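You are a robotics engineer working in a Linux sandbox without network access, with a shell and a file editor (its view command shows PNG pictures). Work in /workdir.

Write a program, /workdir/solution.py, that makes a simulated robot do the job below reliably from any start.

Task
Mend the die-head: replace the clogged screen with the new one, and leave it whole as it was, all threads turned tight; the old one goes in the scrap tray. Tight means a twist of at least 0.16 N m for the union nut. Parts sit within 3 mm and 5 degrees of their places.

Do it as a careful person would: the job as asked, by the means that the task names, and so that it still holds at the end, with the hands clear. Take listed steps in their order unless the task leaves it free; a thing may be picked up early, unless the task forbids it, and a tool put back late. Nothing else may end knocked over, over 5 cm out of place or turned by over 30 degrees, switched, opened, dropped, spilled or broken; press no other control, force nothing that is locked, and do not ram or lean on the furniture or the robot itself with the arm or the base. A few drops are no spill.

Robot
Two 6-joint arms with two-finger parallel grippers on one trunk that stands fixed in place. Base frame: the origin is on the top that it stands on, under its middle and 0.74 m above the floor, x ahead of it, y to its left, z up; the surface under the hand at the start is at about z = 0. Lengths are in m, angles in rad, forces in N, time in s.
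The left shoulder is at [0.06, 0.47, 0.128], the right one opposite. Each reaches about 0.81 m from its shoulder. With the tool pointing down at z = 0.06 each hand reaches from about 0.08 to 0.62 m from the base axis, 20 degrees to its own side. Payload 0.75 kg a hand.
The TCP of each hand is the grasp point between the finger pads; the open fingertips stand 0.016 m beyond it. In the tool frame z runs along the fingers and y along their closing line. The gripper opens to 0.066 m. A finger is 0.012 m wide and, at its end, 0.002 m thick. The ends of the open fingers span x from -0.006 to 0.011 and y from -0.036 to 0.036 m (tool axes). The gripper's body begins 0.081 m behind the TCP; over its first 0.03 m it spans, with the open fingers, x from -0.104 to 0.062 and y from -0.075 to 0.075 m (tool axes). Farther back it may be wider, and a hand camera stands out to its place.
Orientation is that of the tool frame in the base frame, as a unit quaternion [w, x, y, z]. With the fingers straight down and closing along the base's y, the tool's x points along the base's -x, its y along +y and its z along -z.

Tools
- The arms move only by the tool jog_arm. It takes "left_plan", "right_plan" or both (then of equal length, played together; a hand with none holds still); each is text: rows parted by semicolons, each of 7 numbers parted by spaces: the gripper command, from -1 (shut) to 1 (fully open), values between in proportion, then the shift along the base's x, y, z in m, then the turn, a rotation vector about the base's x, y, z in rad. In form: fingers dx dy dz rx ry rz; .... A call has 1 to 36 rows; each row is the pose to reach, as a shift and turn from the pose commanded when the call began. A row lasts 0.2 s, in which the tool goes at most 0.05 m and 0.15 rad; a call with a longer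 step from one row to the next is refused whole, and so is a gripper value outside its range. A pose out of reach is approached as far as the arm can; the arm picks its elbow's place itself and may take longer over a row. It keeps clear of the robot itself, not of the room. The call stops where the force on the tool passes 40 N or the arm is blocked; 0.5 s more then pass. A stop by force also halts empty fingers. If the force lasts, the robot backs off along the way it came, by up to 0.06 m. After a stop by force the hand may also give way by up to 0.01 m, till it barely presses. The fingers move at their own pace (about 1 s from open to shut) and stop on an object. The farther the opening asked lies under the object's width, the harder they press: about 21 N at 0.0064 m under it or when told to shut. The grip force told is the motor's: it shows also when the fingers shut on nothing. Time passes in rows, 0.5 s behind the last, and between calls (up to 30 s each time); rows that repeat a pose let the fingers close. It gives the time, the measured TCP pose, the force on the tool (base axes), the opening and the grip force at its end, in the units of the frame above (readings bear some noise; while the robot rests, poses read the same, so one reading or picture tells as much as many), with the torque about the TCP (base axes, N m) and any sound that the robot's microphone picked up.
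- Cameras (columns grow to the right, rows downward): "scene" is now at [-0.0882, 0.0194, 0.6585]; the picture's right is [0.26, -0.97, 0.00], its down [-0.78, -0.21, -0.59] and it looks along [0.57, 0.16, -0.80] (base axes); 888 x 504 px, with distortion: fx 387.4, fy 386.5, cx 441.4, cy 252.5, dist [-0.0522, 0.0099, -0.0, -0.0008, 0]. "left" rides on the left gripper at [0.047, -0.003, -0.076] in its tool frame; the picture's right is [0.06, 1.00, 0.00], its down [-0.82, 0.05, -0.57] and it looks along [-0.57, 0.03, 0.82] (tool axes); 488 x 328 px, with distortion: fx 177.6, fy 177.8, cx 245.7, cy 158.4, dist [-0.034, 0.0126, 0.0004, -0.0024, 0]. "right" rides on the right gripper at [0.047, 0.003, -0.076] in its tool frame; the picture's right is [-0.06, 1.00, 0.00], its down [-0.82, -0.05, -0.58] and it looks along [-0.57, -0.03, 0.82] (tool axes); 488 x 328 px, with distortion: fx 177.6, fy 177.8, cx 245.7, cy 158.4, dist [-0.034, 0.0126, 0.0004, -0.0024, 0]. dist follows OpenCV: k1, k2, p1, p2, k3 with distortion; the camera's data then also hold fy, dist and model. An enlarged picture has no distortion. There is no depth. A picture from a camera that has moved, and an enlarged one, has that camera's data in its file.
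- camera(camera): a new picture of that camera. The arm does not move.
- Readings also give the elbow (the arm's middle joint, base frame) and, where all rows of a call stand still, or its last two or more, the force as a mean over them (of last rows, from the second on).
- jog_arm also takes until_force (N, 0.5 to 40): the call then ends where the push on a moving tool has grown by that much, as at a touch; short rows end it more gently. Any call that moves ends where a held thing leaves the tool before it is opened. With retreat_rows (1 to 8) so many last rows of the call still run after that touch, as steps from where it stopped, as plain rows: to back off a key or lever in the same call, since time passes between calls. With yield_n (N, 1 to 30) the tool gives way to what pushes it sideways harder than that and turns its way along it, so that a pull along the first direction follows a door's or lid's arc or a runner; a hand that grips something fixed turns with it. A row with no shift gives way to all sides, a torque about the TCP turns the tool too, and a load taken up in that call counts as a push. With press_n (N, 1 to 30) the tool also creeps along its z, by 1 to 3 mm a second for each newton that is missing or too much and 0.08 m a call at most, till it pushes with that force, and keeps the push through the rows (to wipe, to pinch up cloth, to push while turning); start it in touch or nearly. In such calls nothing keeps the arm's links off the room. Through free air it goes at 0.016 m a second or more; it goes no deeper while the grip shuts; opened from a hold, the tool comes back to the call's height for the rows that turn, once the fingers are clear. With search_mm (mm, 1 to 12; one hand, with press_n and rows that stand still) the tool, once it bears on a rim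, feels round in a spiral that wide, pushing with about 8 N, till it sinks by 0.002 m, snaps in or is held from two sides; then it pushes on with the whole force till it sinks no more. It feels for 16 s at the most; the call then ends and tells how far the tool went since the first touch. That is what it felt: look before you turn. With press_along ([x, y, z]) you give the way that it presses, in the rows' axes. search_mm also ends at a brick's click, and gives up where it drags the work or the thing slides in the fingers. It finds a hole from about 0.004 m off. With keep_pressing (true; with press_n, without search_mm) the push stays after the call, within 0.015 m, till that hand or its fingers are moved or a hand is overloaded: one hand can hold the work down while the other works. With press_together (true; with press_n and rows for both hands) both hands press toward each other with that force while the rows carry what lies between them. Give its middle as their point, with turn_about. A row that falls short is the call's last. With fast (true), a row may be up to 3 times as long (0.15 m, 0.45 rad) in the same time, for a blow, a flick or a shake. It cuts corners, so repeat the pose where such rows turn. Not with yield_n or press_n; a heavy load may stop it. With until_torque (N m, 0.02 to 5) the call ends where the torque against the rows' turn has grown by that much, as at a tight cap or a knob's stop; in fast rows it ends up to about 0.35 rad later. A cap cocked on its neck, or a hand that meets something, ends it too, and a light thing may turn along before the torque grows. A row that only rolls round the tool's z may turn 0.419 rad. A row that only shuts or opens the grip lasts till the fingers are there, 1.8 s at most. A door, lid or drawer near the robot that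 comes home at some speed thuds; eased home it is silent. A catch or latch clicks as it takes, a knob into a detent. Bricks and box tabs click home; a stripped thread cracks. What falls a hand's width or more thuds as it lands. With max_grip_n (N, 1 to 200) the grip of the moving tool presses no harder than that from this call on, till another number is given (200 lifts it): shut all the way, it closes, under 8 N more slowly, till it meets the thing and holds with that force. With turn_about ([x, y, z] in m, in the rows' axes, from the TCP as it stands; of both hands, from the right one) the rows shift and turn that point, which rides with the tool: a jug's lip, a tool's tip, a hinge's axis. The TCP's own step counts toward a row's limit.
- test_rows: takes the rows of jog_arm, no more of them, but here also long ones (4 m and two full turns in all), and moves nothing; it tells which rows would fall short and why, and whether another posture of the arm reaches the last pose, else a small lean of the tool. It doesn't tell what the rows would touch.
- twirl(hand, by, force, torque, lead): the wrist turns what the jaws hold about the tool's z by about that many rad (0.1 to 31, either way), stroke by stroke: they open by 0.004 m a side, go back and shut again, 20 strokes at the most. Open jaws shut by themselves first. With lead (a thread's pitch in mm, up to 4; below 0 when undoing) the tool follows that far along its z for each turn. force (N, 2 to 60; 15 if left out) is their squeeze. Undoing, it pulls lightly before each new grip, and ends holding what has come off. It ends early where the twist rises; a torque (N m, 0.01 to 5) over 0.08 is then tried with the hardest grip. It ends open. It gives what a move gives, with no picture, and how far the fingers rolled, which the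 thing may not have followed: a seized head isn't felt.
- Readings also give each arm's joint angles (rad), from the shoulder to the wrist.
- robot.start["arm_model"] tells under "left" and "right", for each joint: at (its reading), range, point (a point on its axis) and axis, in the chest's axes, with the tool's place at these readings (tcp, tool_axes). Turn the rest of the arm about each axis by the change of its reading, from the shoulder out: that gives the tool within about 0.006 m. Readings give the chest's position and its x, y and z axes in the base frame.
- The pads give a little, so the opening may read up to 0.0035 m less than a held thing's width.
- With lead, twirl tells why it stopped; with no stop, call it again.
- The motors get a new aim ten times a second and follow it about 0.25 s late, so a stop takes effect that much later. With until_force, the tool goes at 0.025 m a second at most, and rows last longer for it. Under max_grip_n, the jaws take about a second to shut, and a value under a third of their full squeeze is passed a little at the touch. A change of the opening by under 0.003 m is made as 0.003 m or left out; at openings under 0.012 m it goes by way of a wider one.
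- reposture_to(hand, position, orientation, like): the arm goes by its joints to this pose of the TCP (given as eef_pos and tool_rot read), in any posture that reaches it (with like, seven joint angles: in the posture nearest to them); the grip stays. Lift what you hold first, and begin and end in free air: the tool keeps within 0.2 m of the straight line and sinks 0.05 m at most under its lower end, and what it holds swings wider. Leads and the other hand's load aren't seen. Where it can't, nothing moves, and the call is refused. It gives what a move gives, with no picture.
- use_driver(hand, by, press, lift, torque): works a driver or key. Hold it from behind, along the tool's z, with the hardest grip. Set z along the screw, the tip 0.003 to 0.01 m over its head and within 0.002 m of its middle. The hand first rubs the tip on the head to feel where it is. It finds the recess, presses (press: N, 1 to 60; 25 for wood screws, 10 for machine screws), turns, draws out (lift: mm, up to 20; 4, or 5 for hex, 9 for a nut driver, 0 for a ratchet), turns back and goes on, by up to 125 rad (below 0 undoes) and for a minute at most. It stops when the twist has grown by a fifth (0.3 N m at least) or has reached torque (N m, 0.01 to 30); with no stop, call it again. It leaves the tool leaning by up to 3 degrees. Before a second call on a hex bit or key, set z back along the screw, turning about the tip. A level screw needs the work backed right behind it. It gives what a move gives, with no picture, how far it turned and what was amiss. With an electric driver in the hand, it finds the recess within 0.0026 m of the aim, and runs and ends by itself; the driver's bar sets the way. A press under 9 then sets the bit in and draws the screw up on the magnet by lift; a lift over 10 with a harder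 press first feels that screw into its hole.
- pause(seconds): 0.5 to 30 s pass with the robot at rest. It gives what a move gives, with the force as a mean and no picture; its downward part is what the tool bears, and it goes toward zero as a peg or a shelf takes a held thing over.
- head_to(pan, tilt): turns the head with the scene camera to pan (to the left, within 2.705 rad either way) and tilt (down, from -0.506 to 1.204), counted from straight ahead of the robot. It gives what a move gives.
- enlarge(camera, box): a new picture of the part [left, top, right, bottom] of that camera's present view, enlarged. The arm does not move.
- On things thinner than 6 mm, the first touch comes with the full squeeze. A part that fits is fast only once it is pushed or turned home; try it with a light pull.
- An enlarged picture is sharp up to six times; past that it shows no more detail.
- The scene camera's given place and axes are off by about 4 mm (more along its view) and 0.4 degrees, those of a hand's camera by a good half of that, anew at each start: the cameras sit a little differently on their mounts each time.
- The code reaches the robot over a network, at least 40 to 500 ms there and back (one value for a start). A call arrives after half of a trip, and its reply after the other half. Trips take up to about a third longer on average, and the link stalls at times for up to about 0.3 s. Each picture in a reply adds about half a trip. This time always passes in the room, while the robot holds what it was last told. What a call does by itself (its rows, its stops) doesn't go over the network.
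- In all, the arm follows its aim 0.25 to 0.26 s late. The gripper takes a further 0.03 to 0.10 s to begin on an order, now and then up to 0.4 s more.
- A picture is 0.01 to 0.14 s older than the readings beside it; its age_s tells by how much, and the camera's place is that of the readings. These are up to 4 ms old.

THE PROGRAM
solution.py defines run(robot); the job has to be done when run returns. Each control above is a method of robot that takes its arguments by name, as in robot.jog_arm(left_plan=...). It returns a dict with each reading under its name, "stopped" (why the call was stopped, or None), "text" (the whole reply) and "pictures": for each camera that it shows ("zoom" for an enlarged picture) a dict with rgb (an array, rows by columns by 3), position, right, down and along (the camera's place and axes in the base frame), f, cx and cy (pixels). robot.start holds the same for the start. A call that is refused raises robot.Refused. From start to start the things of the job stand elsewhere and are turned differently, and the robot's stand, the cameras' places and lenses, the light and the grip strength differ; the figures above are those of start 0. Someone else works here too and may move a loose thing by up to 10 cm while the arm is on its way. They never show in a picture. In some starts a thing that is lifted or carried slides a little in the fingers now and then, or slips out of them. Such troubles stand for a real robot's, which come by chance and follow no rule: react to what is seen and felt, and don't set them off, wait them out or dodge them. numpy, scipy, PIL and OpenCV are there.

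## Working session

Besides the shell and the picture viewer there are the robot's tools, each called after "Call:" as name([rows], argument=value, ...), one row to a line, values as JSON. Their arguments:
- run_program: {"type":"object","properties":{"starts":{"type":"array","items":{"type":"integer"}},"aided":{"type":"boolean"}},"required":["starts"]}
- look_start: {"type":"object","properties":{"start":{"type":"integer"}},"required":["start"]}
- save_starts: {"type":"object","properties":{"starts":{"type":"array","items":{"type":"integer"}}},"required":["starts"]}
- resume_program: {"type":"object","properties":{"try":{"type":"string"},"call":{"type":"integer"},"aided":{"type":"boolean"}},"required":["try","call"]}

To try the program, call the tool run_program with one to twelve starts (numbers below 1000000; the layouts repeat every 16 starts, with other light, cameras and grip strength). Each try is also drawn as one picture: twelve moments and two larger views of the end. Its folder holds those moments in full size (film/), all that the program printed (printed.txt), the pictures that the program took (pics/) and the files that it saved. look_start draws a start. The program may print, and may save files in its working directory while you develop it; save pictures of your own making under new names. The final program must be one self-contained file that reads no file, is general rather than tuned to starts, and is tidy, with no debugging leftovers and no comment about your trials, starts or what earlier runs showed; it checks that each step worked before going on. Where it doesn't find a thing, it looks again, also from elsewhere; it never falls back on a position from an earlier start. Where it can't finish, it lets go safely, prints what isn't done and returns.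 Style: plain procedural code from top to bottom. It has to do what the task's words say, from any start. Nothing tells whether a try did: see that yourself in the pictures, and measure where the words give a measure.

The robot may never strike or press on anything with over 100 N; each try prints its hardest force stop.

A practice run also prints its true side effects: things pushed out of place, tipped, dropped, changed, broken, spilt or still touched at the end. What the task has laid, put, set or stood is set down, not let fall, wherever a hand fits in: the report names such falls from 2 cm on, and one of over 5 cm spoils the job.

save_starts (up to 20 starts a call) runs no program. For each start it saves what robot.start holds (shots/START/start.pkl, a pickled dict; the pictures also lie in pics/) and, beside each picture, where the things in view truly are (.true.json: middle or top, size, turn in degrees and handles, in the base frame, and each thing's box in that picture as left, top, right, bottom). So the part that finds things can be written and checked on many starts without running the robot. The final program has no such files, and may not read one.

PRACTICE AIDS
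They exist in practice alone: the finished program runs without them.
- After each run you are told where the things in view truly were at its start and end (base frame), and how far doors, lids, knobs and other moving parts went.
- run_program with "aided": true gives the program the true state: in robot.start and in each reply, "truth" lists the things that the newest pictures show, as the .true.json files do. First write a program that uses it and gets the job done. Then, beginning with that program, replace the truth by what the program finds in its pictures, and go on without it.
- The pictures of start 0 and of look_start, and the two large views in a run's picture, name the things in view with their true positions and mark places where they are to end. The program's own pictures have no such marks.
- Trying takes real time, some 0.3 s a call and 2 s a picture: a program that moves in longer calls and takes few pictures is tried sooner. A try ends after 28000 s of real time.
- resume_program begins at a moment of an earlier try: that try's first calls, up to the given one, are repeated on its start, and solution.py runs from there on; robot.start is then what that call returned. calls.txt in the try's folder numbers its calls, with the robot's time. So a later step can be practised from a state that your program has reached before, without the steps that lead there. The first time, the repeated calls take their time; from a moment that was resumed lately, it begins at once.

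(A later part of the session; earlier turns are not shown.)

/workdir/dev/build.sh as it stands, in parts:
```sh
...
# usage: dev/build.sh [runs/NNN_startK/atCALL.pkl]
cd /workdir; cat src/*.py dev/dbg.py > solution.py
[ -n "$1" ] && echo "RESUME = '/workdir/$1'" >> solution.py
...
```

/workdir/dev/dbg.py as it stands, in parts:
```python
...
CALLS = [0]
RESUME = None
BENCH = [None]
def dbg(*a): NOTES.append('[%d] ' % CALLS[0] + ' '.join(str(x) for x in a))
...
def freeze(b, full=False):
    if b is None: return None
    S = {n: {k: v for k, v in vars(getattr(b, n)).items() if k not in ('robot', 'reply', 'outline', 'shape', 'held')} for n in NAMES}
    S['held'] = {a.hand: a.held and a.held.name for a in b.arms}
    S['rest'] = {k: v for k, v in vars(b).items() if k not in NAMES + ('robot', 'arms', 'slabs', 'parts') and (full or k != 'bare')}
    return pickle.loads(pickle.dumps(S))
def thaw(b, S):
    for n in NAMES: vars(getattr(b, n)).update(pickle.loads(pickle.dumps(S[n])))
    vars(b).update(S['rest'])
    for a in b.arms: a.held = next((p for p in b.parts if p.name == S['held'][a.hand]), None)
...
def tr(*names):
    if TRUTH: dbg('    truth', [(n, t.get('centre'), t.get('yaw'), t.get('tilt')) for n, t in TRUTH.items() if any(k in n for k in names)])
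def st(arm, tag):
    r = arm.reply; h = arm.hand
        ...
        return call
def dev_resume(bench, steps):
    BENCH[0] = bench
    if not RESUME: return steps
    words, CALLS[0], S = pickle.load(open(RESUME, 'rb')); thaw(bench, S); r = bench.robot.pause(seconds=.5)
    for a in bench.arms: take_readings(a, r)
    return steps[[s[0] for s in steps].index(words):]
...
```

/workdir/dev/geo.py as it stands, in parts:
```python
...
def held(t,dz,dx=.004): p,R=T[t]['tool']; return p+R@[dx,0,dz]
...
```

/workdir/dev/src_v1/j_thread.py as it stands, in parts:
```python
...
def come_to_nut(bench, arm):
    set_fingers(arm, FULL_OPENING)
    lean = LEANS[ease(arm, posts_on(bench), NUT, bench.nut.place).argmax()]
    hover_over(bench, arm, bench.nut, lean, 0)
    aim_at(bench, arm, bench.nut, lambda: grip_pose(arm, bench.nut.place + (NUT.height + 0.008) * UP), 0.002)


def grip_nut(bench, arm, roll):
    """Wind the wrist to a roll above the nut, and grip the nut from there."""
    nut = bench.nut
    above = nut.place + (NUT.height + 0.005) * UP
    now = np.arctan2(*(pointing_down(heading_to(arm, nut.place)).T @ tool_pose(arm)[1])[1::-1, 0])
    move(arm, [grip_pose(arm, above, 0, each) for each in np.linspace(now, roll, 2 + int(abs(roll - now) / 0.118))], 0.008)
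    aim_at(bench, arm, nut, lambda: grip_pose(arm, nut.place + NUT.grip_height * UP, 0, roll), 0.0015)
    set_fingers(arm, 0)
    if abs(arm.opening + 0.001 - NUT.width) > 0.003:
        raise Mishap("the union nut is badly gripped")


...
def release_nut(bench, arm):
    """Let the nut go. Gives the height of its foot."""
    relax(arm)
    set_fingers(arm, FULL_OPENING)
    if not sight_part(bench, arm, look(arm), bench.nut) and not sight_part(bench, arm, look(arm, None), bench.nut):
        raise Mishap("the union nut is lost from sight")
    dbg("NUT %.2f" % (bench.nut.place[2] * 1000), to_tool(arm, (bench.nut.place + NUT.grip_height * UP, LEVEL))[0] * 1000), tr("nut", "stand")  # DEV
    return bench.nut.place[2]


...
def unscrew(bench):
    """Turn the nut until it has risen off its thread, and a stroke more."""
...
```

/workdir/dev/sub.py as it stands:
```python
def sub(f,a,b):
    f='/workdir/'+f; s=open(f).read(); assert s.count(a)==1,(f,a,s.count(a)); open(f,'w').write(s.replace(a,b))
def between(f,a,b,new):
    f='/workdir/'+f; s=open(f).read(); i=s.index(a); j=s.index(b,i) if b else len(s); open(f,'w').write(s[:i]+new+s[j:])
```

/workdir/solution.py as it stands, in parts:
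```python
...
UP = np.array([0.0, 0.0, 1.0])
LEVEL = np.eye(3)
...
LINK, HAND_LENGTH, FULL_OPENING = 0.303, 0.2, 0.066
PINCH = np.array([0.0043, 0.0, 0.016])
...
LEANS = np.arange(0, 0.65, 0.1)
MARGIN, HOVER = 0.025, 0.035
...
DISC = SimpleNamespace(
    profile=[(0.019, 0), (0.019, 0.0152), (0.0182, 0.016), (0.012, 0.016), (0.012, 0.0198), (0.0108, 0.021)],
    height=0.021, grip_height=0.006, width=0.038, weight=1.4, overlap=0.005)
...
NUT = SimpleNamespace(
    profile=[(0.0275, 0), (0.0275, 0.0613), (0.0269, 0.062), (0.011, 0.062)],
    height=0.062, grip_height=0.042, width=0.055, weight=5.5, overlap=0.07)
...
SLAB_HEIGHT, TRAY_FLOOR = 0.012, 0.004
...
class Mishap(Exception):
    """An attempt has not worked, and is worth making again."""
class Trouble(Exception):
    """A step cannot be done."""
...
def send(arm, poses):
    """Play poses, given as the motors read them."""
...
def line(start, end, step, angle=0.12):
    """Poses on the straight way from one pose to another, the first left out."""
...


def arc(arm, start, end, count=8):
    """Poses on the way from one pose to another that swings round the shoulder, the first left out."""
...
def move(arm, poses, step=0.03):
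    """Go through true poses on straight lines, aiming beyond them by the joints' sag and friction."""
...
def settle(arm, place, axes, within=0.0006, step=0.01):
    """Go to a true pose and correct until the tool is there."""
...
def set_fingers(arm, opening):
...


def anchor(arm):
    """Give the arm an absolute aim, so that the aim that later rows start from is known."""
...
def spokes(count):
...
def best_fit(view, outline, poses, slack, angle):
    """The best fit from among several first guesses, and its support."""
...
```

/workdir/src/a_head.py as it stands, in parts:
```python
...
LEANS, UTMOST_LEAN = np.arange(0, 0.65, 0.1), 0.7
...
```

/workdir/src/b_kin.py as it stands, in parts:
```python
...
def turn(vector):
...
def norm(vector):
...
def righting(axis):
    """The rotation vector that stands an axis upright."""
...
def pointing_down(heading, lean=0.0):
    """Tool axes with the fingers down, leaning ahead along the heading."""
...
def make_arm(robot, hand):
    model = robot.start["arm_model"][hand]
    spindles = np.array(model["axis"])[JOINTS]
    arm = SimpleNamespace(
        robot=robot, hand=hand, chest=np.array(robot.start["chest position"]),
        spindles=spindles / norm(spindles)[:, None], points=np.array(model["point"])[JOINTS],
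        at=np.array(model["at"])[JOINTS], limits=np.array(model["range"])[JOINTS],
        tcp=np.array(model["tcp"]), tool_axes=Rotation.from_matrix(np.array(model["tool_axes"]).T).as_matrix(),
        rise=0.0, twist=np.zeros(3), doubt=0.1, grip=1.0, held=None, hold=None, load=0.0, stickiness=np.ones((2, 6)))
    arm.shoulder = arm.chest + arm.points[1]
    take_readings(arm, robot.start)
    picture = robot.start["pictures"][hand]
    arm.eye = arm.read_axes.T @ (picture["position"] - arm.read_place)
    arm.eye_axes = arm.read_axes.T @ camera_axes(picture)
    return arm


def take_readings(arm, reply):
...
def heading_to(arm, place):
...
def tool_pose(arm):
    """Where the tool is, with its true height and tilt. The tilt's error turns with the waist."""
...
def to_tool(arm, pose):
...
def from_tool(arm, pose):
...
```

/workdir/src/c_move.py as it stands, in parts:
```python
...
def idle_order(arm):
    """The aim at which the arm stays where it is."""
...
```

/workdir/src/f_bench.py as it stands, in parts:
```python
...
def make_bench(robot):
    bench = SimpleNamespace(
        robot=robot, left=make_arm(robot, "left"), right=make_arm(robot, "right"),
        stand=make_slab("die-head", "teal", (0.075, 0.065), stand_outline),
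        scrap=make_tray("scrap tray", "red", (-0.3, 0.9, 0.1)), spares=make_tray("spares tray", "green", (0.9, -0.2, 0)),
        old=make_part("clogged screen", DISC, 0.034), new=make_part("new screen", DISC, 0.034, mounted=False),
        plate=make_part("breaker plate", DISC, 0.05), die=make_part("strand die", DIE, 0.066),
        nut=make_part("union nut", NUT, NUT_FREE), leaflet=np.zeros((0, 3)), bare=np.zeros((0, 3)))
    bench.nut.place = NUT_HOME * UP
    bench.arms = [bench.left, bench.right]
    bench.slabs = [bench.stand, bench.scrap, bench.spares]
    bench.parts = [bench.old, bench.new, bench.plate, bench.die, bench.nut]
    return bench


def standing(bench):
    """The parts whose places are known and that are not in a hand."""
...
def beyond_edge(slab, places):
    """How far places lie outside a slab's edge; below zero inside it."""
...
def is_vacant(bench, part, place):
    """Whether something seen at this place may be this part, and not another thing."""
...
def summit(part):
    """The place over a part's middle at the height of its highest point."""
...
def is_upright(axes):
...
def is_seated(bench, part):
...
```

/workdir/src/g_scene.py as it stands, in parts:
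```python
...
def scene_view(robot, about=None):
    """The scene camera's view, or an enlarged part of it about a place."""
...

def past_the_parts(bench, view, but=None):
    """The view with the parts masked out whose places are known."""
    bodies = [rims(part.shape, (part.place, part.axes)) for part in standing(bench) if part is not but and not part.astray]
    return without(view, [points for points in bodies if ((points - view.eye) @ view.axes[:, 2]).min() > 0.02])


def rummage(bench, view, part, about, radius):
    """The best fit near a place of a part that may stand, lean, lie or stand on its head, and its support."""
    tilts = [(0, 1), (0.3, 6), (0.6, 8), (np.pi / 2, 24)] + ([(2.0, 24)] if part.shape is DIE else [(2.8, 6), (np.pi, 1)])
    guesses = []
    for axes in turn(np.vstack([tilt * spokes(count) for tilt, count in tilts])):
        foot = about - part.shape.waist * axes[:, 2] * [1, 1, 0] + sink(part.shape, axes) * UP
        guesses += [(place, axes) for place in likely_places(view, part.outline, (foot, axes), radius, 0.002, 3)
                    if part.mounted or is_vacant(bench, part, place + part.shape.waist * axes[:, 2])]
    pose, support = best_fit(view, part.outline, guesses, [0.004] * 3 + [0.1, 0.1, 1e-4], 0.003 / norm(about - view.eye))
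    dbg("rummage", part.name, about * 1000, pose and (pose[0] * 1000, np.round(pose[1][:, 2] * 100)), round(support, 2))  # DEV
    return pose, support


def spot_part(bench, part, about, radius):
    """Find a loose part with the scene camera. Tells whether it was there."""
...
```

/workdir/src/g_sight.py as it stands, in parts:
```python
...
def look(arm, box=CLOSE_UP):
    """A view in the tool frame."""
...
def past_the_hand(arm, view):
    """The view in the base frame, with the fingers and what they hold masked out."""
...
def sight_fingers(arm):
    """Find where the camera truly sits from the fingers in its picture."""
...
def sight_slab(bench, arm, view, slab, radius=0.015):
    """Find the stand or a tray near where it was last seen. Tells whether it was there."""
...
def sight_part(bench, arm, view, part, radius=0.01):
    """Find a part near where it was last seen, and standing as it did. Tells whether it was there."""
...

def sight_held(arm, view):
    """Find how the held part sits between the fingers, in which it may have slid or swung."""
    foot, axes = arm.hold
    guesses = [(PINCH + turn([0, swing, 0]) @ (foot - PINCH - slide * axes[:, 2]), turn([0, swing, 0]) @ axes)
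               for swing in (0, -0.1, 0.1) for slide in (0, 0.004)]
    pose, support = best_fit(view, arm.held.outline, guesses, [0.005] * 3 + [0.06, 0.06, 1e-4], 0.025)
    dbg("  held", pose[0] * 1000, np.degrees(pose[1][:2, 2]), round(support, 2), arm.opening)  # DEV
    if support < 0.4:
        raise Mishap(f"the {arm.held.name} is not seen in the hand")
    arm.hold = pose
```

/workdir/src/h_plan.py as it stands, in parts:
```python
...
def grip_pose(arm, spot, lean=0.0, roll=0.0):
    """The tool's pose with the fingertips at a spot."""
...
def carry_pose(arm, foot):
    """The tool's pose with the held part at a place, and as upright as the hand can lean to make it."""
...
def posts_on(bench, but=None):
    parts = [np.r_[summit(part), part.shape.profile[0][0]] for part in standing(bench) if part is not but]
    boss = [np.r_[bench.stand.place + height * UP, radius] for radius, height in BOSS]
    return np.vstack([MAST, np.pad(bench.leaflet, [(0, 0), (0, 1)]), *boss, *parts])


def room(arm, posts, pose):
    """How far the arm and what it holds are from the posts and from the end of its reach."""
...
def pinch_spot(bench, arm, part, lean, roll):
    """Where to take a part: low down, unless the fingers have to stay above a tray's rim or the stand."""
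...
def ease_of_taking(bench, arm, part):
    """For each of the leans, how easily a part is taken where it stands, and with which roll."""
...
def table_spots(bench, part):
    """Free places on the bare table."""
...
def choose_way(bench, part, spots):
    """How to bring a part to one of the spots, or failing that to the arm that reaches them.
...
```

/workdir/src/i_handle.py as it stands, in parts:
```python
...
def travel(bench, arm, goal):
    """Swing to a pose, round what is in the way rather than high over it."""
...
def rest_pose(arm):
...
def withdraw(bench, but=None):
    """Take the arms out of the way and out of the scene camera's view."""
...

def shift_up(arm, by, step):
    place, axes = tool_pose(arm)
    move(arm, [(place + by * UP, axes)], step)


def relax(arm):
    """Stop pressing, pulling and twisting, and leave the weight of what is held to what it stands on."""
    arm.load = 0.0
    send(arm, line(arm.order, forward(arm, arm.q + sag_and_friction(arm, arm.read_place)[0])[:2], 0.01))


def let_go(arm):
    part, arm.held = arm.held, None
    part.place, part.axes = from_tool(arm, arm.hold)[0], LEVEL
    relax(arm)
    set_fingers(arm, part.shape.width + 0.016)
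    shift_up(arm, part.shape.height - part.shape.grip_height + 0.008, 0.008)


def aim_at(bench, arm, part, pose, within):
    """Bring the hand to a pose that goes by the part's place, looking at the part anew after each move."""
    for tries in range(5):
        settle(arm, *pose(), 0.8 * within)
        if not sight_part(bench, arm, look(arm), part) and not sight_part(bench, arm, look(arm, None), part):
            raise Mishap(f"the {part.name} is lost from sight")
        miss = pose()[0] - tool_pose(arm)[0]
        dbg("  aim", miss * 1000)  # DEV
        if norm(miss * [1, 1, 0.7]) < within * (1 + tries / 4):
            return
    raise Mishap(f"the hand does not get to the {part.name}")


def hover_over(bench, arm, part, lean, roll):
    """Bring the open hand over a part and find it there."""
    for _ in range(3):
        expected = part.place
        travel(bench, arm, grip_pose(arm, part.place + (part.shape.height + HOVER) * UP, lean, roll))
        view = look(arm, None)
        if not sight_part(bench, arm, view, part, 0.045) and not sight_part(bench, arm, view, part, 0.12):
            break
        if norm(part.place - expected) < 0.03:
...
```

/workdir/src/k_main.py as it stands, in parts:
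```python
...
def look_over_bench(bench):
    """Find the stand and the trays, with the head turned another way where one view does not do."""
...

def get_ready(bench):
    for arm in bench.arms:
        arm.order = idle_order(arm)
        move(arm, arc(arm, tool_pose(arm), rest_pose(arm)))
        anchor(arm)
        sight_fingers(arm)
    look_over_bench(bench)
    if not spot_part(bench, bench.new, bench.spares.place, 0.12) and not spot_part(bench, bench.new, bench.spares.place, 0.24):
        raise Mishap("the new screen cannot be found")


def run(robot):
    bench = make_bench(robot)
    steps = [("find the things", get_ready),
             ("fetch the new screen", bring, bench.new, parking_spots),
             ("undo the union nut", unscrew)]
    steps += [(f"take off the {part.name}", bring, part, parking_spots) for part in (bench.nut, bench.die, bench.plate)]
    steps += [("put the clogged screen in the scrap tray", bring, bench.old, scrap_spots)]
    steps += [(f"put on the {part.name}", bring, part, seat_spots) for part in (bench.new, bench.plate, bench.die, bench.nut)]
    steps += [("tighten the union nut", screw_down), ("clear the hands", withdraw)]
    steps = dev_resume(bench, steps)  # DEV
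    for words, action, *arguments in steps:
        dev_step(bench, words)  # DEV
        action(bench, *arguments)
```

```bash
cd /workdir && python - <<'E'
exec(open('/workdir/dev/sub.py').read())
between('src/i_handle.py','def shift_up',None,'''def shift_up(arm, by, step):
    place, axes = tool_pose(arm)
    move(arm, [(place + by * UP, axes)], step)


def relax(arm):
    """Stop pressing, pulling and twisting, and leave the weight of what is held to what it stands on."""
    arm.load = 0.0
    send(arm, line(arm.order, idle_order(arm), 0.01))


def open_for(arm, shape):
    set_fingers(arm, max(shape.width, DISC.width) + 0.016)


def grips(arm, shape):
    return abs(arm.opening + 0.001 - shape.width) < 0.003


def let_go(arm):
    part, arm.held = arm.held, None
    part.place, part.axes = from_tool(arm, arm.hold)[0], LEVEL
    relax(arm)
    open_for(arm, part.shape)
    shift_up(arm, part.shape.height - part.shape.grip_height + 0.008, 0.008)


def sight_closely(bench, arm, part):
    if not sight_part(bench, arm, look(arm), part) and not sight_part(bench, arm, look(arm, None), part):
        raise Mishap(f"the {part.name} is lost from sight")


def aim_at(bench, arm, part, pose, within):
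    """Bring the hand to a pose that goes by the part's place, looking at the part anew after each move."""
    for tries in range(6):
        settle(arm, *pose(), 0.8 * within)
        sight_closely(bench, arm, part)
        miss = pose()[0] - tool_pose(arm)[0]
        dbg("  aim", miss * 1000)  # DEV
        if norm(miss * [1, 1, 0.7]) < within * (1 + tries / 4):
            return
    raise Mishap(f"the hand does not get to the {part.name}")


def hover_over(bench, arm, part, lean, roll):
    """Bring the open hand over a part and find it there."""
    withdraw(bench, but=arm)
    open_for(arm, part.shape)
    for _ in range(3):
        expected = part.place
        travel(bench, arm, grip_pose(arm, summit(part) + HOVER * UP, lean, roll))
        view = look(arm, None)
        if not sight_part(bench, arm, view, part, 0.045) and not sight_part(bench, arm, view, part, 0.12):
            break
        if norm(part.place - expected) < 0.03:
            for slab in bench.slabs:
                if not part.mounted and abs(beyond_edge(slab, part.place)) < 0.06:
                    sight_slab(bench, arm, view, slab, 0.025)
            return
    raise Mishap(f"the {part.name} is not where it was")


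def shut_on(arm, part):
    arm.held, arm.hold = part, to_tool(arm, (part.place, part.axes))
    set_fingers(arm, 0)
    st(arm, "shut"), tr(part.name)  # DEV
    if not grips(arm, part.shape):
        raise Mishap(f"the {part.name} is badly gripped")
    arm.load = part.shape.weight


def take(bench, arm, part, lean, roll):
    """Grip a part that stands upright."""
    hover_over(bench, arm, part, lean, roll)
    eases, rolls = ease_of_taking(bench, arm, part)
    if eases[LEANS == lean][0] < min(0.005, eases.max() - 0.005):
        raise Mishap(f"the {part.name} has to be taken another way")
    roll = rolls[LEANS == lean][0]
    aim_at(bench, arm, part, lambda: grip_pose(arm, summit(part) + 0.006 * UP, lean, roll), 0.0025)
    aim_at(bench, arm, part, lambda: grip_pose(arm, pinch_spot(bench, arm, part, lean, roll), lean, roll), 0.0012)
    shut_on(arm, part)


def take_fallen(bench, part):
    """Grip a part that leans, lies or stands on its head, so that it can be turned up. Gives the arm."""
    arm, axes = grip_for_fallen(bench, part)
    withdraw(bench, but=arm)
    open_for(arm, part.shape)
    travel(bench, arm, (summit(part) + HOVER * UP - axes @ PINCH, axes))
    aim_at(bench, arm, part, lambda: (summit(part) + 0.006 * UP - axes @ PINCH, axes), 0.0025)
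    aim_at(bench, arm, part, lambda: waist_pose(part, axes), 0.0015)
    shut_on(arm, part)
    return arm


def off_axis(bench, arm):
    """Where the held part's foot is from the middle of the stand."""
    view = look(arm)
    sight_held(arm, view)
    if not sight_slab(bench, arm, view, bench.stand) and not sight_slab(bench, arm, look(arm, None), bench.stand, 0.04):
        raise Mishap("the die-head is not where it was")
    dbg("  off axis", (from_tool(arm, arm.hold)[0] - bench.stand.place) * 1000, np.degrees(from_tool(arm, arm.hold)[1][:2, 2])), tr(arm.held.name, "stand")  # DEV
    return from_tool(arm, arm.hold)[0] - bench.stand.place


def hold_on_axis(bench, arm, height, within):
    """Bring the held part's foot to a height on the stand's axis."""
    for tries in range(7):
        settle(arm, *carry_pose(arm, bench.stand.place + height * UP), 0.8 * within, 0.006)
        if norm((off_axis(bench, arm) - height * UP) * [1, 1, 0.3]) < within * (1 + tries / 6):
            return
    raise Mishap(f"the {arm.held.name} cannot be lined up")


def lift(bench, arm):
    """Lift the held part clear of where it stood."""
    part = arm.held
    if part.mounted:
        for _ in range(2):
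            shift_up(arm, 0.008, 0.002)
            if off_axis(bench, arm)[2] > part.place[2] + 0.002:
                break
        else:
            raise Mishap(f"the {part.name} does not come off")
        for height in np.arange(0.025, part.shape.overlap, 0.025):
            hold_on_axis(bench, arm, part.seat + height, 0.002)
        move(arm, [carry_pose(arm, bench.stand.place + (part.seat + part.shape.overlap + 0.018) * UP)], 0.006)
        part.mounted = False
    else:
        shift_up(arm, 0.026, 0.006)
    sight_held(arm, look(arm))


def touch_down(arm):
    """Lower the hand until what it holds stands."""
    for _ in range(30):
        before = arm.read_place[2]
        send(arm, line(arm.order, (arm.order[0] - 0.004 * UP, arm.order[1]), 0.002))
        dbg("  down %.1f" % ((before - arm.read_place[2]) * 1000), from_tool(arm, arm.hold)[0] * 1000)  # DEV
        if before - arm.read_place[2] < 0.0015:
            break


def set_down(bench, arm, spot):
    """Stand the held part on the table or in the scrap tray."""
    part, in_tray = arm.held, (spot - bench.scrap.place) @ bench.scrap.axes
    travel(bench, arm, carry_pose(arm, spot + 0.026 * UP))
    sight_held(arm, look(arm))
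    if beyond_edge(bench.scrap, spot) < 0:
        if not sight_slab(bench, arm, look(arm, None), bench.scrap, 0.04):
            raise Mishap("the scrap tray is not where it was")
        spot = bench.scrap.place + bench.scrap.axes @ in_tray
    move(arm, [carry_pose(arm, spot + height * UP) for height in (0.02, 0.003)], 0.005)
    touch_down(arm)
    part.astray = not is_upright(from_tool(arm, arm.hold)[1])
    let_go(arm)
    if not part.astray:
        sight_closely(bench, arm, part)
    tr(part.name)  # DEV
    shift_up(arm, 0.02, 0.01)


def mount(bench, arm):
    """Put the held part in its place on the stand."""
    part = arm.held
    entry = part.seat + part.shape.overlap
    travel(bench, arm, carry_pose(arm, bench.stand.place + (entry + 0.018) * UP))
    off_axis(bench, arm)
    hold_on_axis(bench, arm, entry + 0.012, 0.0025)
    hold_on_axis(bench, arm, entry + 0.004, 0.0009)
    part.mounted = True
    for height in np.arange(entry - 0.017, part.seat + 0.005, -0.021):
        hold_on_axis(bench, arm, height, 0.0012)
    move(arm, [carry_pose(arm, bench.stand.place + (part.seat - 0.003) * UP)], 0.002)
    if off_axis(bench, arm)[2] > part.seat + 0.001:
        touch_down(arm)
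    let_go(arm)
    sight_closely(bench, arm, part)
    tr(part.name, "stand")  # DEV
    if not is_seated(bench, part):
        raise Mishap(f"the {part.name} does not sit in its place")
    shift_up(arm, 0.02, 0.01)


# ---------------------------------------------------------------- finding a part again

def inspect(bench, part, about):
    """Look for a part with a hand's camera, from above a place. Tells whether it was there."""
    posts = posts_on(bench, part)
    top = posts[norm(posts[:, :2] - about[:2]) < 0.05, 2].max(initial=0)
    spot = np.r_[about[:2], max(min(top, 0.1), part.shape.height, part.shape.width) + HOVER]
    ways = [(arm, grip_pose(arm, spot, lean)) for lean in LEANS for arm in bench.arms]
    arm, pose = max(ways, key=lambda way: min(room(way[0], posts, way[1]), MARGIN))
    if room(arm, posts, pose) < 0.005:
        return False
    withdraw(bench, but=arm)
    set_fingers(arm, FULL_OPENING)
    travel(bench, arm, pose)
    view = look(arm, None)
    at_stand = norm((about - bench.stand.place)[:2]) < 0.1 and sight_slab(bench, arm, view, bench.stand, 0.03)
    view = past_the_hand(arm, view)
    fits = [(*rummage(bench, past_the_parts(bench, view), part, np.r_[about[:2], TRAY_FLOOR], 0.08), False)]
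    if at_stand:
        fits.append((*rummage(bench, view, part, bench.stand.place + part.seat * UP, 0.016), True))
    pose, support, mounted = max(fits, key=lambda fit: fit[1])
    if support > 0.5:
        part.place, part.axes, part.mounted, part.astray = *pose, mounted, False
    return support > 0.5


def find_again(bench, part):
    """Find a part that has been moved or has fallen, in ever wider circles from where it was."""
    last = np.r_[part.place[:2], TRAY_FLOOR]
    part.mounted = False
    for shift in np.vstack([np.zeros(3), 0.2 * spokes(6), 0.38 * spokes(12)]):
        about = last + shift
        if norm(bench.bare - about).min() < 0.13:
            pose, support = rummage(bench, past_the_parts(bench, scene_view(bench.robot, about)), part, about, 0.12)
            if support > 0.48 and inspect(bench, part, pose[0] + part.shape.waist * pose[1][:, 2]):
                return
            if not shift.any() and inspect(bench, part, last):
                return
            withdraw(bench)
    raise Trouble(f"the {part.name} cannot be found")


def bring(bench, part, spots):
    """Bring a part to one of the spots that a function gives: stood up first and passed from arm to arm if need be."""
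    bench.current = part
    for _ in range(8):
        if part.astray:
            withdraw(bench)
            find_again(bench, part)
        if not is_upright(part.axes):
            arm = take_fallen(bench, part)
            lift(bench, arm)
            set_down(bench, arm, nearest_spot(bench, arm))
            continue
        way = choose_way(bench, part, spots(bench, part))
        take(bench, way.arm, part, way.lean, way.roll)
        lift(bench, way.arm)
        dev_drop(bench, way.arm)  # DEV
        if way.direct and spots is seat_spots:
            mount(bench, way.arm)
        else:
            set_down(bench, way.arm, way.spot)
        if way.direct and not part.astray:
            return
    raise Trouble(f"the {part.name} cannot be brought to its place")


''')
sub('src/g_scene.py','''def past_the_parts(bench, view, but=None):''','''def past_the_parts(bench, view):''')
sub('src/g_scene.py','if part is not but and not part.astray]','if not part.astray]')
sub('src/g_scene.py','if part.mounted or is_vacant(bench, part, place + part','if about[2] > SLAB_HEIGHT or is_vacant(bench, part, place + part')
sub('src/h_plan.py','''    parts = [np.r_[summit(part), part.shape.profile[0][0]] for part in standing(bench) if part is not but]
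''','''    parts = [np.r_[part.place[:2], 0.06, 0.08] if part.astray else np.r_[summit(part), part.shape.profile[0][0]]
             for part in standing(bench) if part is not but]
''')
open('src/h_plan.py','a').write('''def waist_pose(part, axes):
    """The tool's pose with the fingertips just past a part's middle."""
    return part.place + part.shape.waist * part.axes[:, 2] + 0.003 * axes[:, 2] - axes @ PINCH, axes


def grip_for_fallen(bench, part):
    """The arm and the tool's axes with which a tilted part is most easily taken and turned towards upright."""
    posts, swing = posts_on(bench, part), righting(part.axes[:, 2])
    posts = posts[norm(posts[:, :2] - part.place[:2]) > 0.02]
    ways = []
    for arm in bench.arms:
        for heading in np.arctan2(part.axes[1, 2], part.axes[0, 2]) + np.arange(16) * np.pi / 8:
            if norm(swing) > 3:
                starts = [pointing_down(heading, lean) for lean in (-UTMOST_LEAN, UTMOST_LEAN)]
            else:
                starts = [turn(-swing * min(1, 1.3 / norm(swing))) @ pointing_down(heading, lean) for lean in np.linspace(-0.65, 0.65, 9)]
            for axes in starts:
                roll = np.angle(np.exp(1j * (heading - heading_to(arm, part.place))))
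                if -axes[2, 2] > np.cos(UTMOST_LEAN + 0.01) and abs(axes[2, 1]) < 0.25 and abs(roll) < 2.6:
                    place = waist_pose(part, axes)[0]
                    least = min(0.04, *(room(arm, posts, (place + lift * UP, axes)) for lift in (0, 0.05)))
                    ways.append((least - 0.008 * abs(roll) - 0.02 * norm(axes[:2, 2]), arm, axes))
    worth, arm, axes = max(ways, key=lambda way: way[0])
    dbg("fallen", part.name, arm.hand, "worth %.0f" % (worth * 1000), np.round(axes[:, 2] * 100), np.round(axes[:, 1] * 100))  # DEV
    if worth < -0.03:
        raise Trouble(f"there is no room to pick up the {part.name}")
    return arm, axes


def nearest_spot(bench, arm):
    """The nearest free place on the table where the arm can leave what it holds."""
    posts, spots = posts_on(bench), table_spots(bench, arm.held)
    for spot in spots[np.argsort(norm(spots - from_tool(arm, arm.hold)[0]) + 0.3 * norm(spots - arm.shoulder))]:
        if min(room(arm, posts, carry_pose(arm, spot + lift * UP)) for lift in (0, 0.05)) > MARGIN:
            return spot
    raise Trouble(f"there is no room to put down the {arm.held.name}")


''')
between('src/g_sight.py','def sight_held',None,'''def sight_held(arm, view):
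    """Find how the held part sits between the fingers, in which it may have slid or swung."""
    foot, axes = arm.hold
    for swings, slides, enough in (((0, -0.1, 0.1), (0, 0.004), 0.55), (np.arange(-0.9, 1, 0.1), (0, 0.004, 0.008, 0.012), 0.35)):
        guesses = [(PINCH + turn([0, swing, 0]) @ (foot - PINCH - slide * axes[:, 2]), turn([0, swing, 0]) @ axes)
                   for swing in swings for slide in slides]
        pose, support = best_fit(view, arm.held.outline, guesses, [0.005] * 3 + [0.06, 0.06, 1e-4], 0.025)
        dbg("  held", pose[0] * 1000, np.degrees(pose[1][:2, 2]), round(support, 2), arm.opening)  # DEV
        if support > enough:
            arm.hold = pose
            return
    raise Mishap(f"the {arm.held.name} is not seen in the hand")


''')
sub('src/j_thread.py','''    set_fingers(arm, FULL_OPENING)
    lean''','''    bench.current = bench.nut
    lean''')
sub('src/j_thread.py','abs(arm.opening + 0.001 - NUT.width) > 0.003','not grips(arm, NUT)')
sub('src/j_thread.py','''    if not sight_part(bench, arm, look(arm), bench.nut) and not sight_part(bench, arm, look(arm, None), bench.nut):
        raise Mishap("the union nut is lost from sight")
''','''    sight_closely(bench, arm, bench.nut)
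''')
sub('src/f_bench.py','bare=np.zeros((0, 3)))','bare=np.zeros((0, 3)), current=None)')
between('src/k_main.py','def get_ready',None,'''def get_ready(bench):
    for arm in bench.arms:
        move(arm, arc(arm, tool_pose(arm), rest_pose(arm)))
        anchor(arm)
        sight_fingers(arm)
    look_over_bench(bench)
    if not spot_part(bench, bench.new, bench.spares.place, 0.12):
        bench.new.place, bench.new.astray = bench.spares.place, True


def free_hands(bench):
    """Leave what a hand still holds where it stands safely, and take the arms away."""
    for arm in bench.arms:
        if arm.held and arm.load:
            if arm.held.mounted:
                touch_down(arm)
            else:
                spot = nearest_spot(bench, arm)
                travel(bench, arm, carry_pose(arm, spot + 0.03 * UP))
                shift_up(arm, -0.015, 0.005)
                touch_down(arm)
        if arm.held:
            arm.held.astray = True
            let_go(arm)
        if norm(tool_pose(arm)[0] - rest_pose(arm)[0]) > 0.03:
            relax(arm)
            set_fingers(arm, FULL_OPENING)
            shift_up(arm, 0.03, 0.008)
            travel(bench, arm, rest_pose(arm))
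            anchor(arm)


def recover(bench):
    """Clear the hands and see how things stand now."""
    free_hands(bench)
    look_over_bench(bench)
    bench.current.astray = True
    find_again(bench, bench.current)


def fetch_new_screen(bench):
    bring(bench, bench.new, parking_spots)


def take_apart(bench):
    for part in (bench.nut, bench.die, bench.plate):
        if part is bench.nut and part.mounted and is_upright(part.axes):
            unscrew(bench)
        if beyond_edge(bench.stand, part.place) < 0.03 or not is_upright(part.axes):
            bring(bench, part, parking_spots)


def scrap_old_screen(bench):
    bring(bench, bench.old, scrap_spots)


def put_together(bench):
    for part in (bench.new, bench.plate, bench.die, bench.nut):
        if not is_seated(bench, part):
            bring(bench, part, seat_spots)


def persist(bench, step):
    """Carry out a step, and again after each mishap."""
    for tries in range(10):
        try:
            dev_step(bench, step.__name__, tries)  # DEV
            if tries or dev_recovering():
                recover(bench)
            return step(bench)
        except (Mishap, bench.robot.Refused) as mishap:
            print(f"Mishap: {mishap}")
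            dbg("MISHAP", mishap), tr("")  # DEV
    raise Trouble("it went wrong too often")


def run(robot):
    bench = make_bench(robot)
    steps = [get_ready, fetch_new_screen, take_apart, scrap_old_screen, put_together, screw_down, withdraw]
    steps = dev_resume(bench, steps)  # DEV
    for step in steps:
        persist(bench, step)


''')
sub('src/b_kin.py','''    picture = robot.start["pictures"][hand]''','''    arm.order = idle_order(arm)
    picture = robot.start["pictures"][hand]''')
between('dev/dbg.py','def dev_resume','MOVES = ','''RECOVERING = [0]
def dev_recovering():
    r, RECOVERING[0] = RECOVERING[0], 0
    return r
def dev_resume(bench, steps):
    BENCH[0] = bench
    if not RESUME: return dev_steps(steps)
    words, RECOVERING[0], CALLS[0], S, DROPS[:] = pickle.load(open(RESUME, 'rb')); thaw(bench, S); r = bench.robot.pause(seconds=.5)
    for a in bench.arms: take_readings(a, r)
    return dev_steps(steps[[s.__name__ for s in steps].index(words):])
def dev_steps(steps): return steps
def dev_step(bench, words, tries):
    dbg('=====', words, tries, 't', bench.robot.t); pickle.dump((words, tries, CALLS[0], freeze(bench, True), list(DROPS)), open('at%d.pkl' % CALLS[0], 'wb'))
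DROPS = []   # injected drops: (name, extra height, extra lean, roll)
def dev_drop(bench, arm):
    for d in DROPS:
        if d[0] in arm.held.name:
            DROPS.remove(d); spot = nearest_spot(bench, arm); dbg('DROP', d)
            travel(bench, arm, grip_pose(arm, spot + (arm.held.shape.grip_height + d[1]) * UP, d[2], d[3]))
            part, arm.held = arm.held, None; set_fingers(arm, 1); arm.held = part; arm.load = 0; raise Mishap('injected drop')
''')
E
dev/build.sh; cat >> solution.py <<'E'
DROPS[:] = [('new', .07, 1.0, .3), ('nut', .07, 1.0, -.4), ('strand', .07, 1.1, .5), ('plate', .10, -.9, 0)]
E
python -c "import pyflakes" 
```

```text
Traceback (most recent call last):
  File "<string>", line 1, in <module>
    import pyflakes
ModuleNotFoundError: No module named 'pyflakes'
```

Call:
run_program(starts=[1,7,10], aided=true)

```text
start 1: the program ran to its end; ended at 23 s after 13 calls; force stops 0; side effects: none; picture: runs/023_start1/film.png
truly, at the start (base frame, m): die head stand middle [0.497, 0.202, 0.02], turned 69.0 degrees; new screen middle [0.608, -0.293, 0.015], turned -160.0 degrees; strand die middle [0.497, 0.202, 0.083], turned 69.0 degrees; union nut middle [0.497, 0.202, 0.053], turned 69.0 degrees; scrap tray top [0.577, -0.031, 0.004], turned 70.0 degrees; die head leaflet middle [0.203, 0.026, 0.133], turned 99.0 degrees; scrap tray middle [0.577, -0.031, 0.006], turned 70.0 degrees; spares tray middle [0.54, -0.261, 0.006], turned 104.0 degrees
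truly, at the end (base frame, m): die head stand middle [0.497, 0.202, 0.02], turned 69.0 degrees; new screen middle [0.608, -0.293, 0.015], turned -160.0 degrees; strand die middle [0.497, 0.202, 0.083], turned 69.0 degrees; union nut middle [0.497, 0.202, 0.053], turned 69.0 degrees; scrap tray top [0.577, -0.031, 0.004], turned 70.0 degrees; spares tray middle [0.54, -0.261, 0.006], turned 104.0 degrees; scrap tray middle [0.577, -0.031, 0.006], turned 70.0 degrees
CRASH 13 PicklingError("Can't pickle <function part_outline at 0x7fdf63502ac0>: import of module '<run_path>' failed")

start 7: the program ran to its end; ended at 28 s after 13 calls; force stops 0; side effects: none; picture: runs/023_start7/film.png
truly, at the start (base frame, m): die head stand middle [0.464, 0.301, 0.02], turned 119.0 degrees; new screen middle [0.557, -0.224, 0.015], turned -93.0 degrees; strand die middle [0.464, 0.301, 0.083], turned 119.0 degrees; union nut middle [0.464, 0.301, 0.053], turned 119.0 degrees; scrap tray top [0.45, 0.043, 0.004], turned 87.0 degrees; die head leaflet middle [0.208, 0.106, 0.133], turned 86.0 degrees; scrap tray middle [0.45, 0.043, 0.006], turned 87.0 degrees; spares tray middle [0.494, -0.171, 0.006], turned 71.0 degrees
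truly, at the end (base frame, m): die head stand middle [0.464, 0.301, 0.02], turned 119.0 degrees; new screen middle [0.557, -0.224, 0.015], turned -93.0 degrees; strand die middle [0.464, 0.301, 0.083], turned 119.0 degrees; union nut middle [0.464, 0.301, 0.053], turned 119.0 degrees; scrap tray top [0.45, 0.043, 0.004], turned 87.0 degrees; spares tray middle [0.494, -0.171, 0.006], turned 71.0 degrees; scrap tray middle [0.45, 0.043, 0.006], turned 87.0 degrees
CRASH 13 PicklingError("Can't pickle <function part_outline at 0x7fa44ccf6ac0>: import of module '<run_path>' failed")

start 10: the program ran to its end; ended at 25 s after 13 calls; force stops 0; side effects: none; picture: runs/023_start10/film.png
truly, at the start (base frame, m): die head stand middle [0.416, 0.205, 0.02], turned 113.0 degrees; new screen middle [0.417, -0.283, 0.015], turned 3.0 degrees; strand die middle [0.416, 0.205, 0.083], turned 113.0 degrees; union nut middle [0.416, 0.205, 0.053], turned 113.0 degrees; scrap tray top [0.528, -0.019, 0.004], turned 68.0 degrees; die head leaflet middle [0.158, -0.061, 0.133], turned 90.0 degrees; scrap tray middle [0.528, -0.019, 0.006], turned 68.0 degrees; spares tray middle [0.471, -0.306, 0.006], turned 99.0 degrees
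truly, at the end (base frame, m): die head stand middle [0.416, 0.205, 0.02], turned 113.0 degrees; new screen middle [0.417, -0.283, 0.015], turned 3.0 degrees; strand die middle [0.416, 0.205, 0.083], turned 113.0 degrees; union nut middle [0.416, 0.205, 0.053], turned 113.0 degrees; scrap tray top [0.528, -0.019, 0.004], turned 68.0 degrees; spares tray middle [0.471, -0.306, 0.006], turned 99.0 degrees; scrap tray middle [0.528, -0.019, 0.006], turned 68.0 degrees; die head leaflet middle [0.158, -0.061, 0.133], turned 90.0 degrees
CRASH 13 PicklingError("Can't pickle <function part_outline at 0x7ff525f06ac0>: import of module '<run_path>' failed")
```

```bash
cd /workdir; ls; wc -l src/*.py dev/*.py; cat dev/dbg.py; cat dev/build.sh
```

```text
dev
my
pics
runs
shots
solution.py
src
start0
    65 src/a_head.py
   102 src/b_kin.py
   100 src/c_move.py
    48 src/d_view.py
   158 src/e_fit.py
    84 src/f_bench.py
   133 src/g_scene.py
    92 src/g_sight.py
   194 src/h_plan.py
   282 src/i_handle.py
    91 src/j_thread.py
    95 src/k_main.py
    14 dev/an7.py
    75 dev/dbg.py
    20 dev/e1.py
    19 dev/e10.py
    16 dev/e11.py
    12 dev/e12.py
    27 dev/e2.py
    16 dev/e3.py
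    16 dev/e4.py
    30 dev/e4lib.py
    22 dev/e5.py
    20 dev/e6.py
    12 dev/e7.py
    46 dev/e8.py
    40 dev/e8lib.py
    18 dev/e9.py
    35 dev/explib.py
     8 dev/explib2.py
    38 dev/fing.py
    64 dev/fit0.py
    28 dev/fit1.py
    27 dev/geo.py
    18 dev/kin.py
    41 dev/load.py
    71 dev/oldfit.py
     6 dev/pics.py
     8 dev/sheet.py
     4 dev/sub.py
    18 dev/t1.py
    26 dev/t2.py
    21 dev/t3.py
    16 dev/t4.py
    10 dev/t5.py
    15 dev/t6.py
    26 dev/vis0.py
  2327 total
import pickle, time, traceback, os
np.set_printoptions(precision=1, suppress=True, linewidth=200)
LOG = []
TRUTH = {}
NOTES = []
CALLS = [0]
RESUME = None
BENCH = [None]
def dbg(*a): NOTES.append('[%d] ' % CALLS[0] + ' '.join(str(x) for x in a))
def save_log():
    pickle.dump(MOVES, open('moves.pkl', 'wb')); pickle.dump(LOG, open('log.pkl', 'wb')); open('notes.txt', 'w').write('\n'.join(NOTES) + '\n')
NAMES = ('left', 'right', 'stand', 'scrap', 'spares', 'old', 'new', 'plate', 'die', 'nut')
def freeze(b, full=False):
    if b is None: return None
    S = {n: {k: v for k, v in vars(getattr(b, n)).items() if k not in ('robot', 'reply', 'outline', 'shape', 'held')} for n in NAMES}
    S['held'] = {a.hand: a.held and a.held.name for a in b.arms}
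    S['rest'] = {k: v for k, v in vars(b).items() if k not in NAMES + ('robot', 'arms', 'slabs', 'parts') and (full or k != 'bare')}
    return pickle.loads(pickle.dumps(S))
def thaw(b, S):
    for n in NAMES: vars(getattr(b, n)).update(pickle.loads(pickle.dumps(S[n])))
    vars(b).update(S['rest'])
    for a in b.arms: a.held = next((p for p in b.parts if p.name == S['held'][a.hand]), None)
def small(picture):
    p = dict(picture); p['rgb'] = cv2.imencode('.png', np.asarray(p['rgb'], np.uint8))[1]; return p
def dev_look(arm, picture): LOG.append(dict(call=CALLS[0], pic=small(picture), hand=arm.hand, bench=freeze(BENCH[0]), truth=dict(TRUTH)))
def dev_scene(picture): LOG.append(dict(call=CALLS[0], pic=small(picture), hand=None, bench=freeze(BENCH[0]), truth=dict(TRUTH)))
def tr(*names):
    if TRUTH: dbg('    truth', [(n, t.get('centre'), t.get('yaw'), t.get('tilt')) for n, t in TRUTH.items() if any(k in n for k in names)])
def st(arm, tag):
    r = arm.reply; h = arm.hand
    dbg(tag, 't', r['t'], 'p', tool_pose(arm)[0] * 1e3, 'F', r[h + '_contact_force'], 'open', arm.opening, r[h + '_gripper_force'])
class Spy:
    def __init__(s, robot):
        s.robot = robot; s.start = robot.start; s.Refused = robot.Refused; s.t = 0
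        for t in robot.start.get('truth') or []: TRUTH[t['name']] = t
        if RESUME: s.start = pickle.load(open(os.path.dirname(RESUME) + '/first.pkl', 'rb'))
        pickle.dump(dict(s.start), open('first.pkl', 'wb'))
    def __getattr__(s, name):
        def call(**k):
            CALLS[0] += 1
            r = getattr(s.robot, name)(**k); s.t = r.get('t', s.t)
            for t in r.get('truth') or []: TRUTH[t['name']] = t
            odd = [l for l in r['text'].split('\n') if 'sound' in l.lower() or 'heard' in l.lower()]
            if r.get('stopped') or odd: dbg('!!', name, r.get('stopped'), odd)
            return r
        return call
RECOVERING = [0]
def dev_recovering():
    r, RECOVERING[0] = RECOVERING[0], 0
    return r
def dev_resume(bench, steps):
    BENCH[0] = bench
    if not RESUME: return dev_steps(steps)
    words, RECOVERING[0], CALLS[0], S, DROPS[:] = pickle.load(open(RESUME, 'rb')); thaw(bench, S); r = bench.robot.pause(seconds=.5)
    for a in bench.arms: take_readings(a, r)
    return dev_steps(steps[[s.__name__ for s in steps].index(words):])
def dev_steps(steps): return steps
def dev_step(bench, words, tries):
    dbg('=====', words, tries, 't', bench.robot.t); pickle.dump((words, tries, CALLS[0], freeze(bench, True), list(DROPS)), open('at%d.pkl' % CALLS[0], 'wb'))
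DROPS = []   # injected drops: (name, extra height, extra lean, roll)
def dev_drop(bench, arm):
    for d in DROPS:
        if d[0] in arm.held.name:
            DROPS.remove(d); spot = nearest_spot(bench, arm); dbg('DROP', d)
            travel(bench, arm, grip_pose(arm, spot + (arm.held.shape.grip_height + d[1]) * UP, d[2], d[3]))
            part, arm.held = arm.held, None; set_fingers(arm, 1); arm.held = part; arm.load = 0; raise Mishap('injected drop')
MOVES = []
def dev_move(arm, *a): MOVES.append((CALLS[0], arm.hand, arm.q, arm.load, norm((arm.read_place - arm.shoulder)[:2]), arm.stickiness) + a)
true_run = run
def run(robot):
    robot = Spy(robot)
    try: true_run(robot); print('ENDED', CALLS[0], 't', robot.t)
    except Exception as e:
        dbg(traceback.format_exc()); print('CRASH', CALLS[0], repr(e))
    finally: save_log()
#!/bin/bash
# usage: dev/build.sh [runs/NNN_startK/atCALL.pkl]
cd /workdir; cat src/*.py dev/dbg.py > solution.py
[ -n "$1" ] && echo "RESUME = '/workdir/$1'" >> solution.py
python -c "import ast;ast.parse(open('solution.py').read())"; python -m pyflakes solution.py 2>/dev/null
true
```

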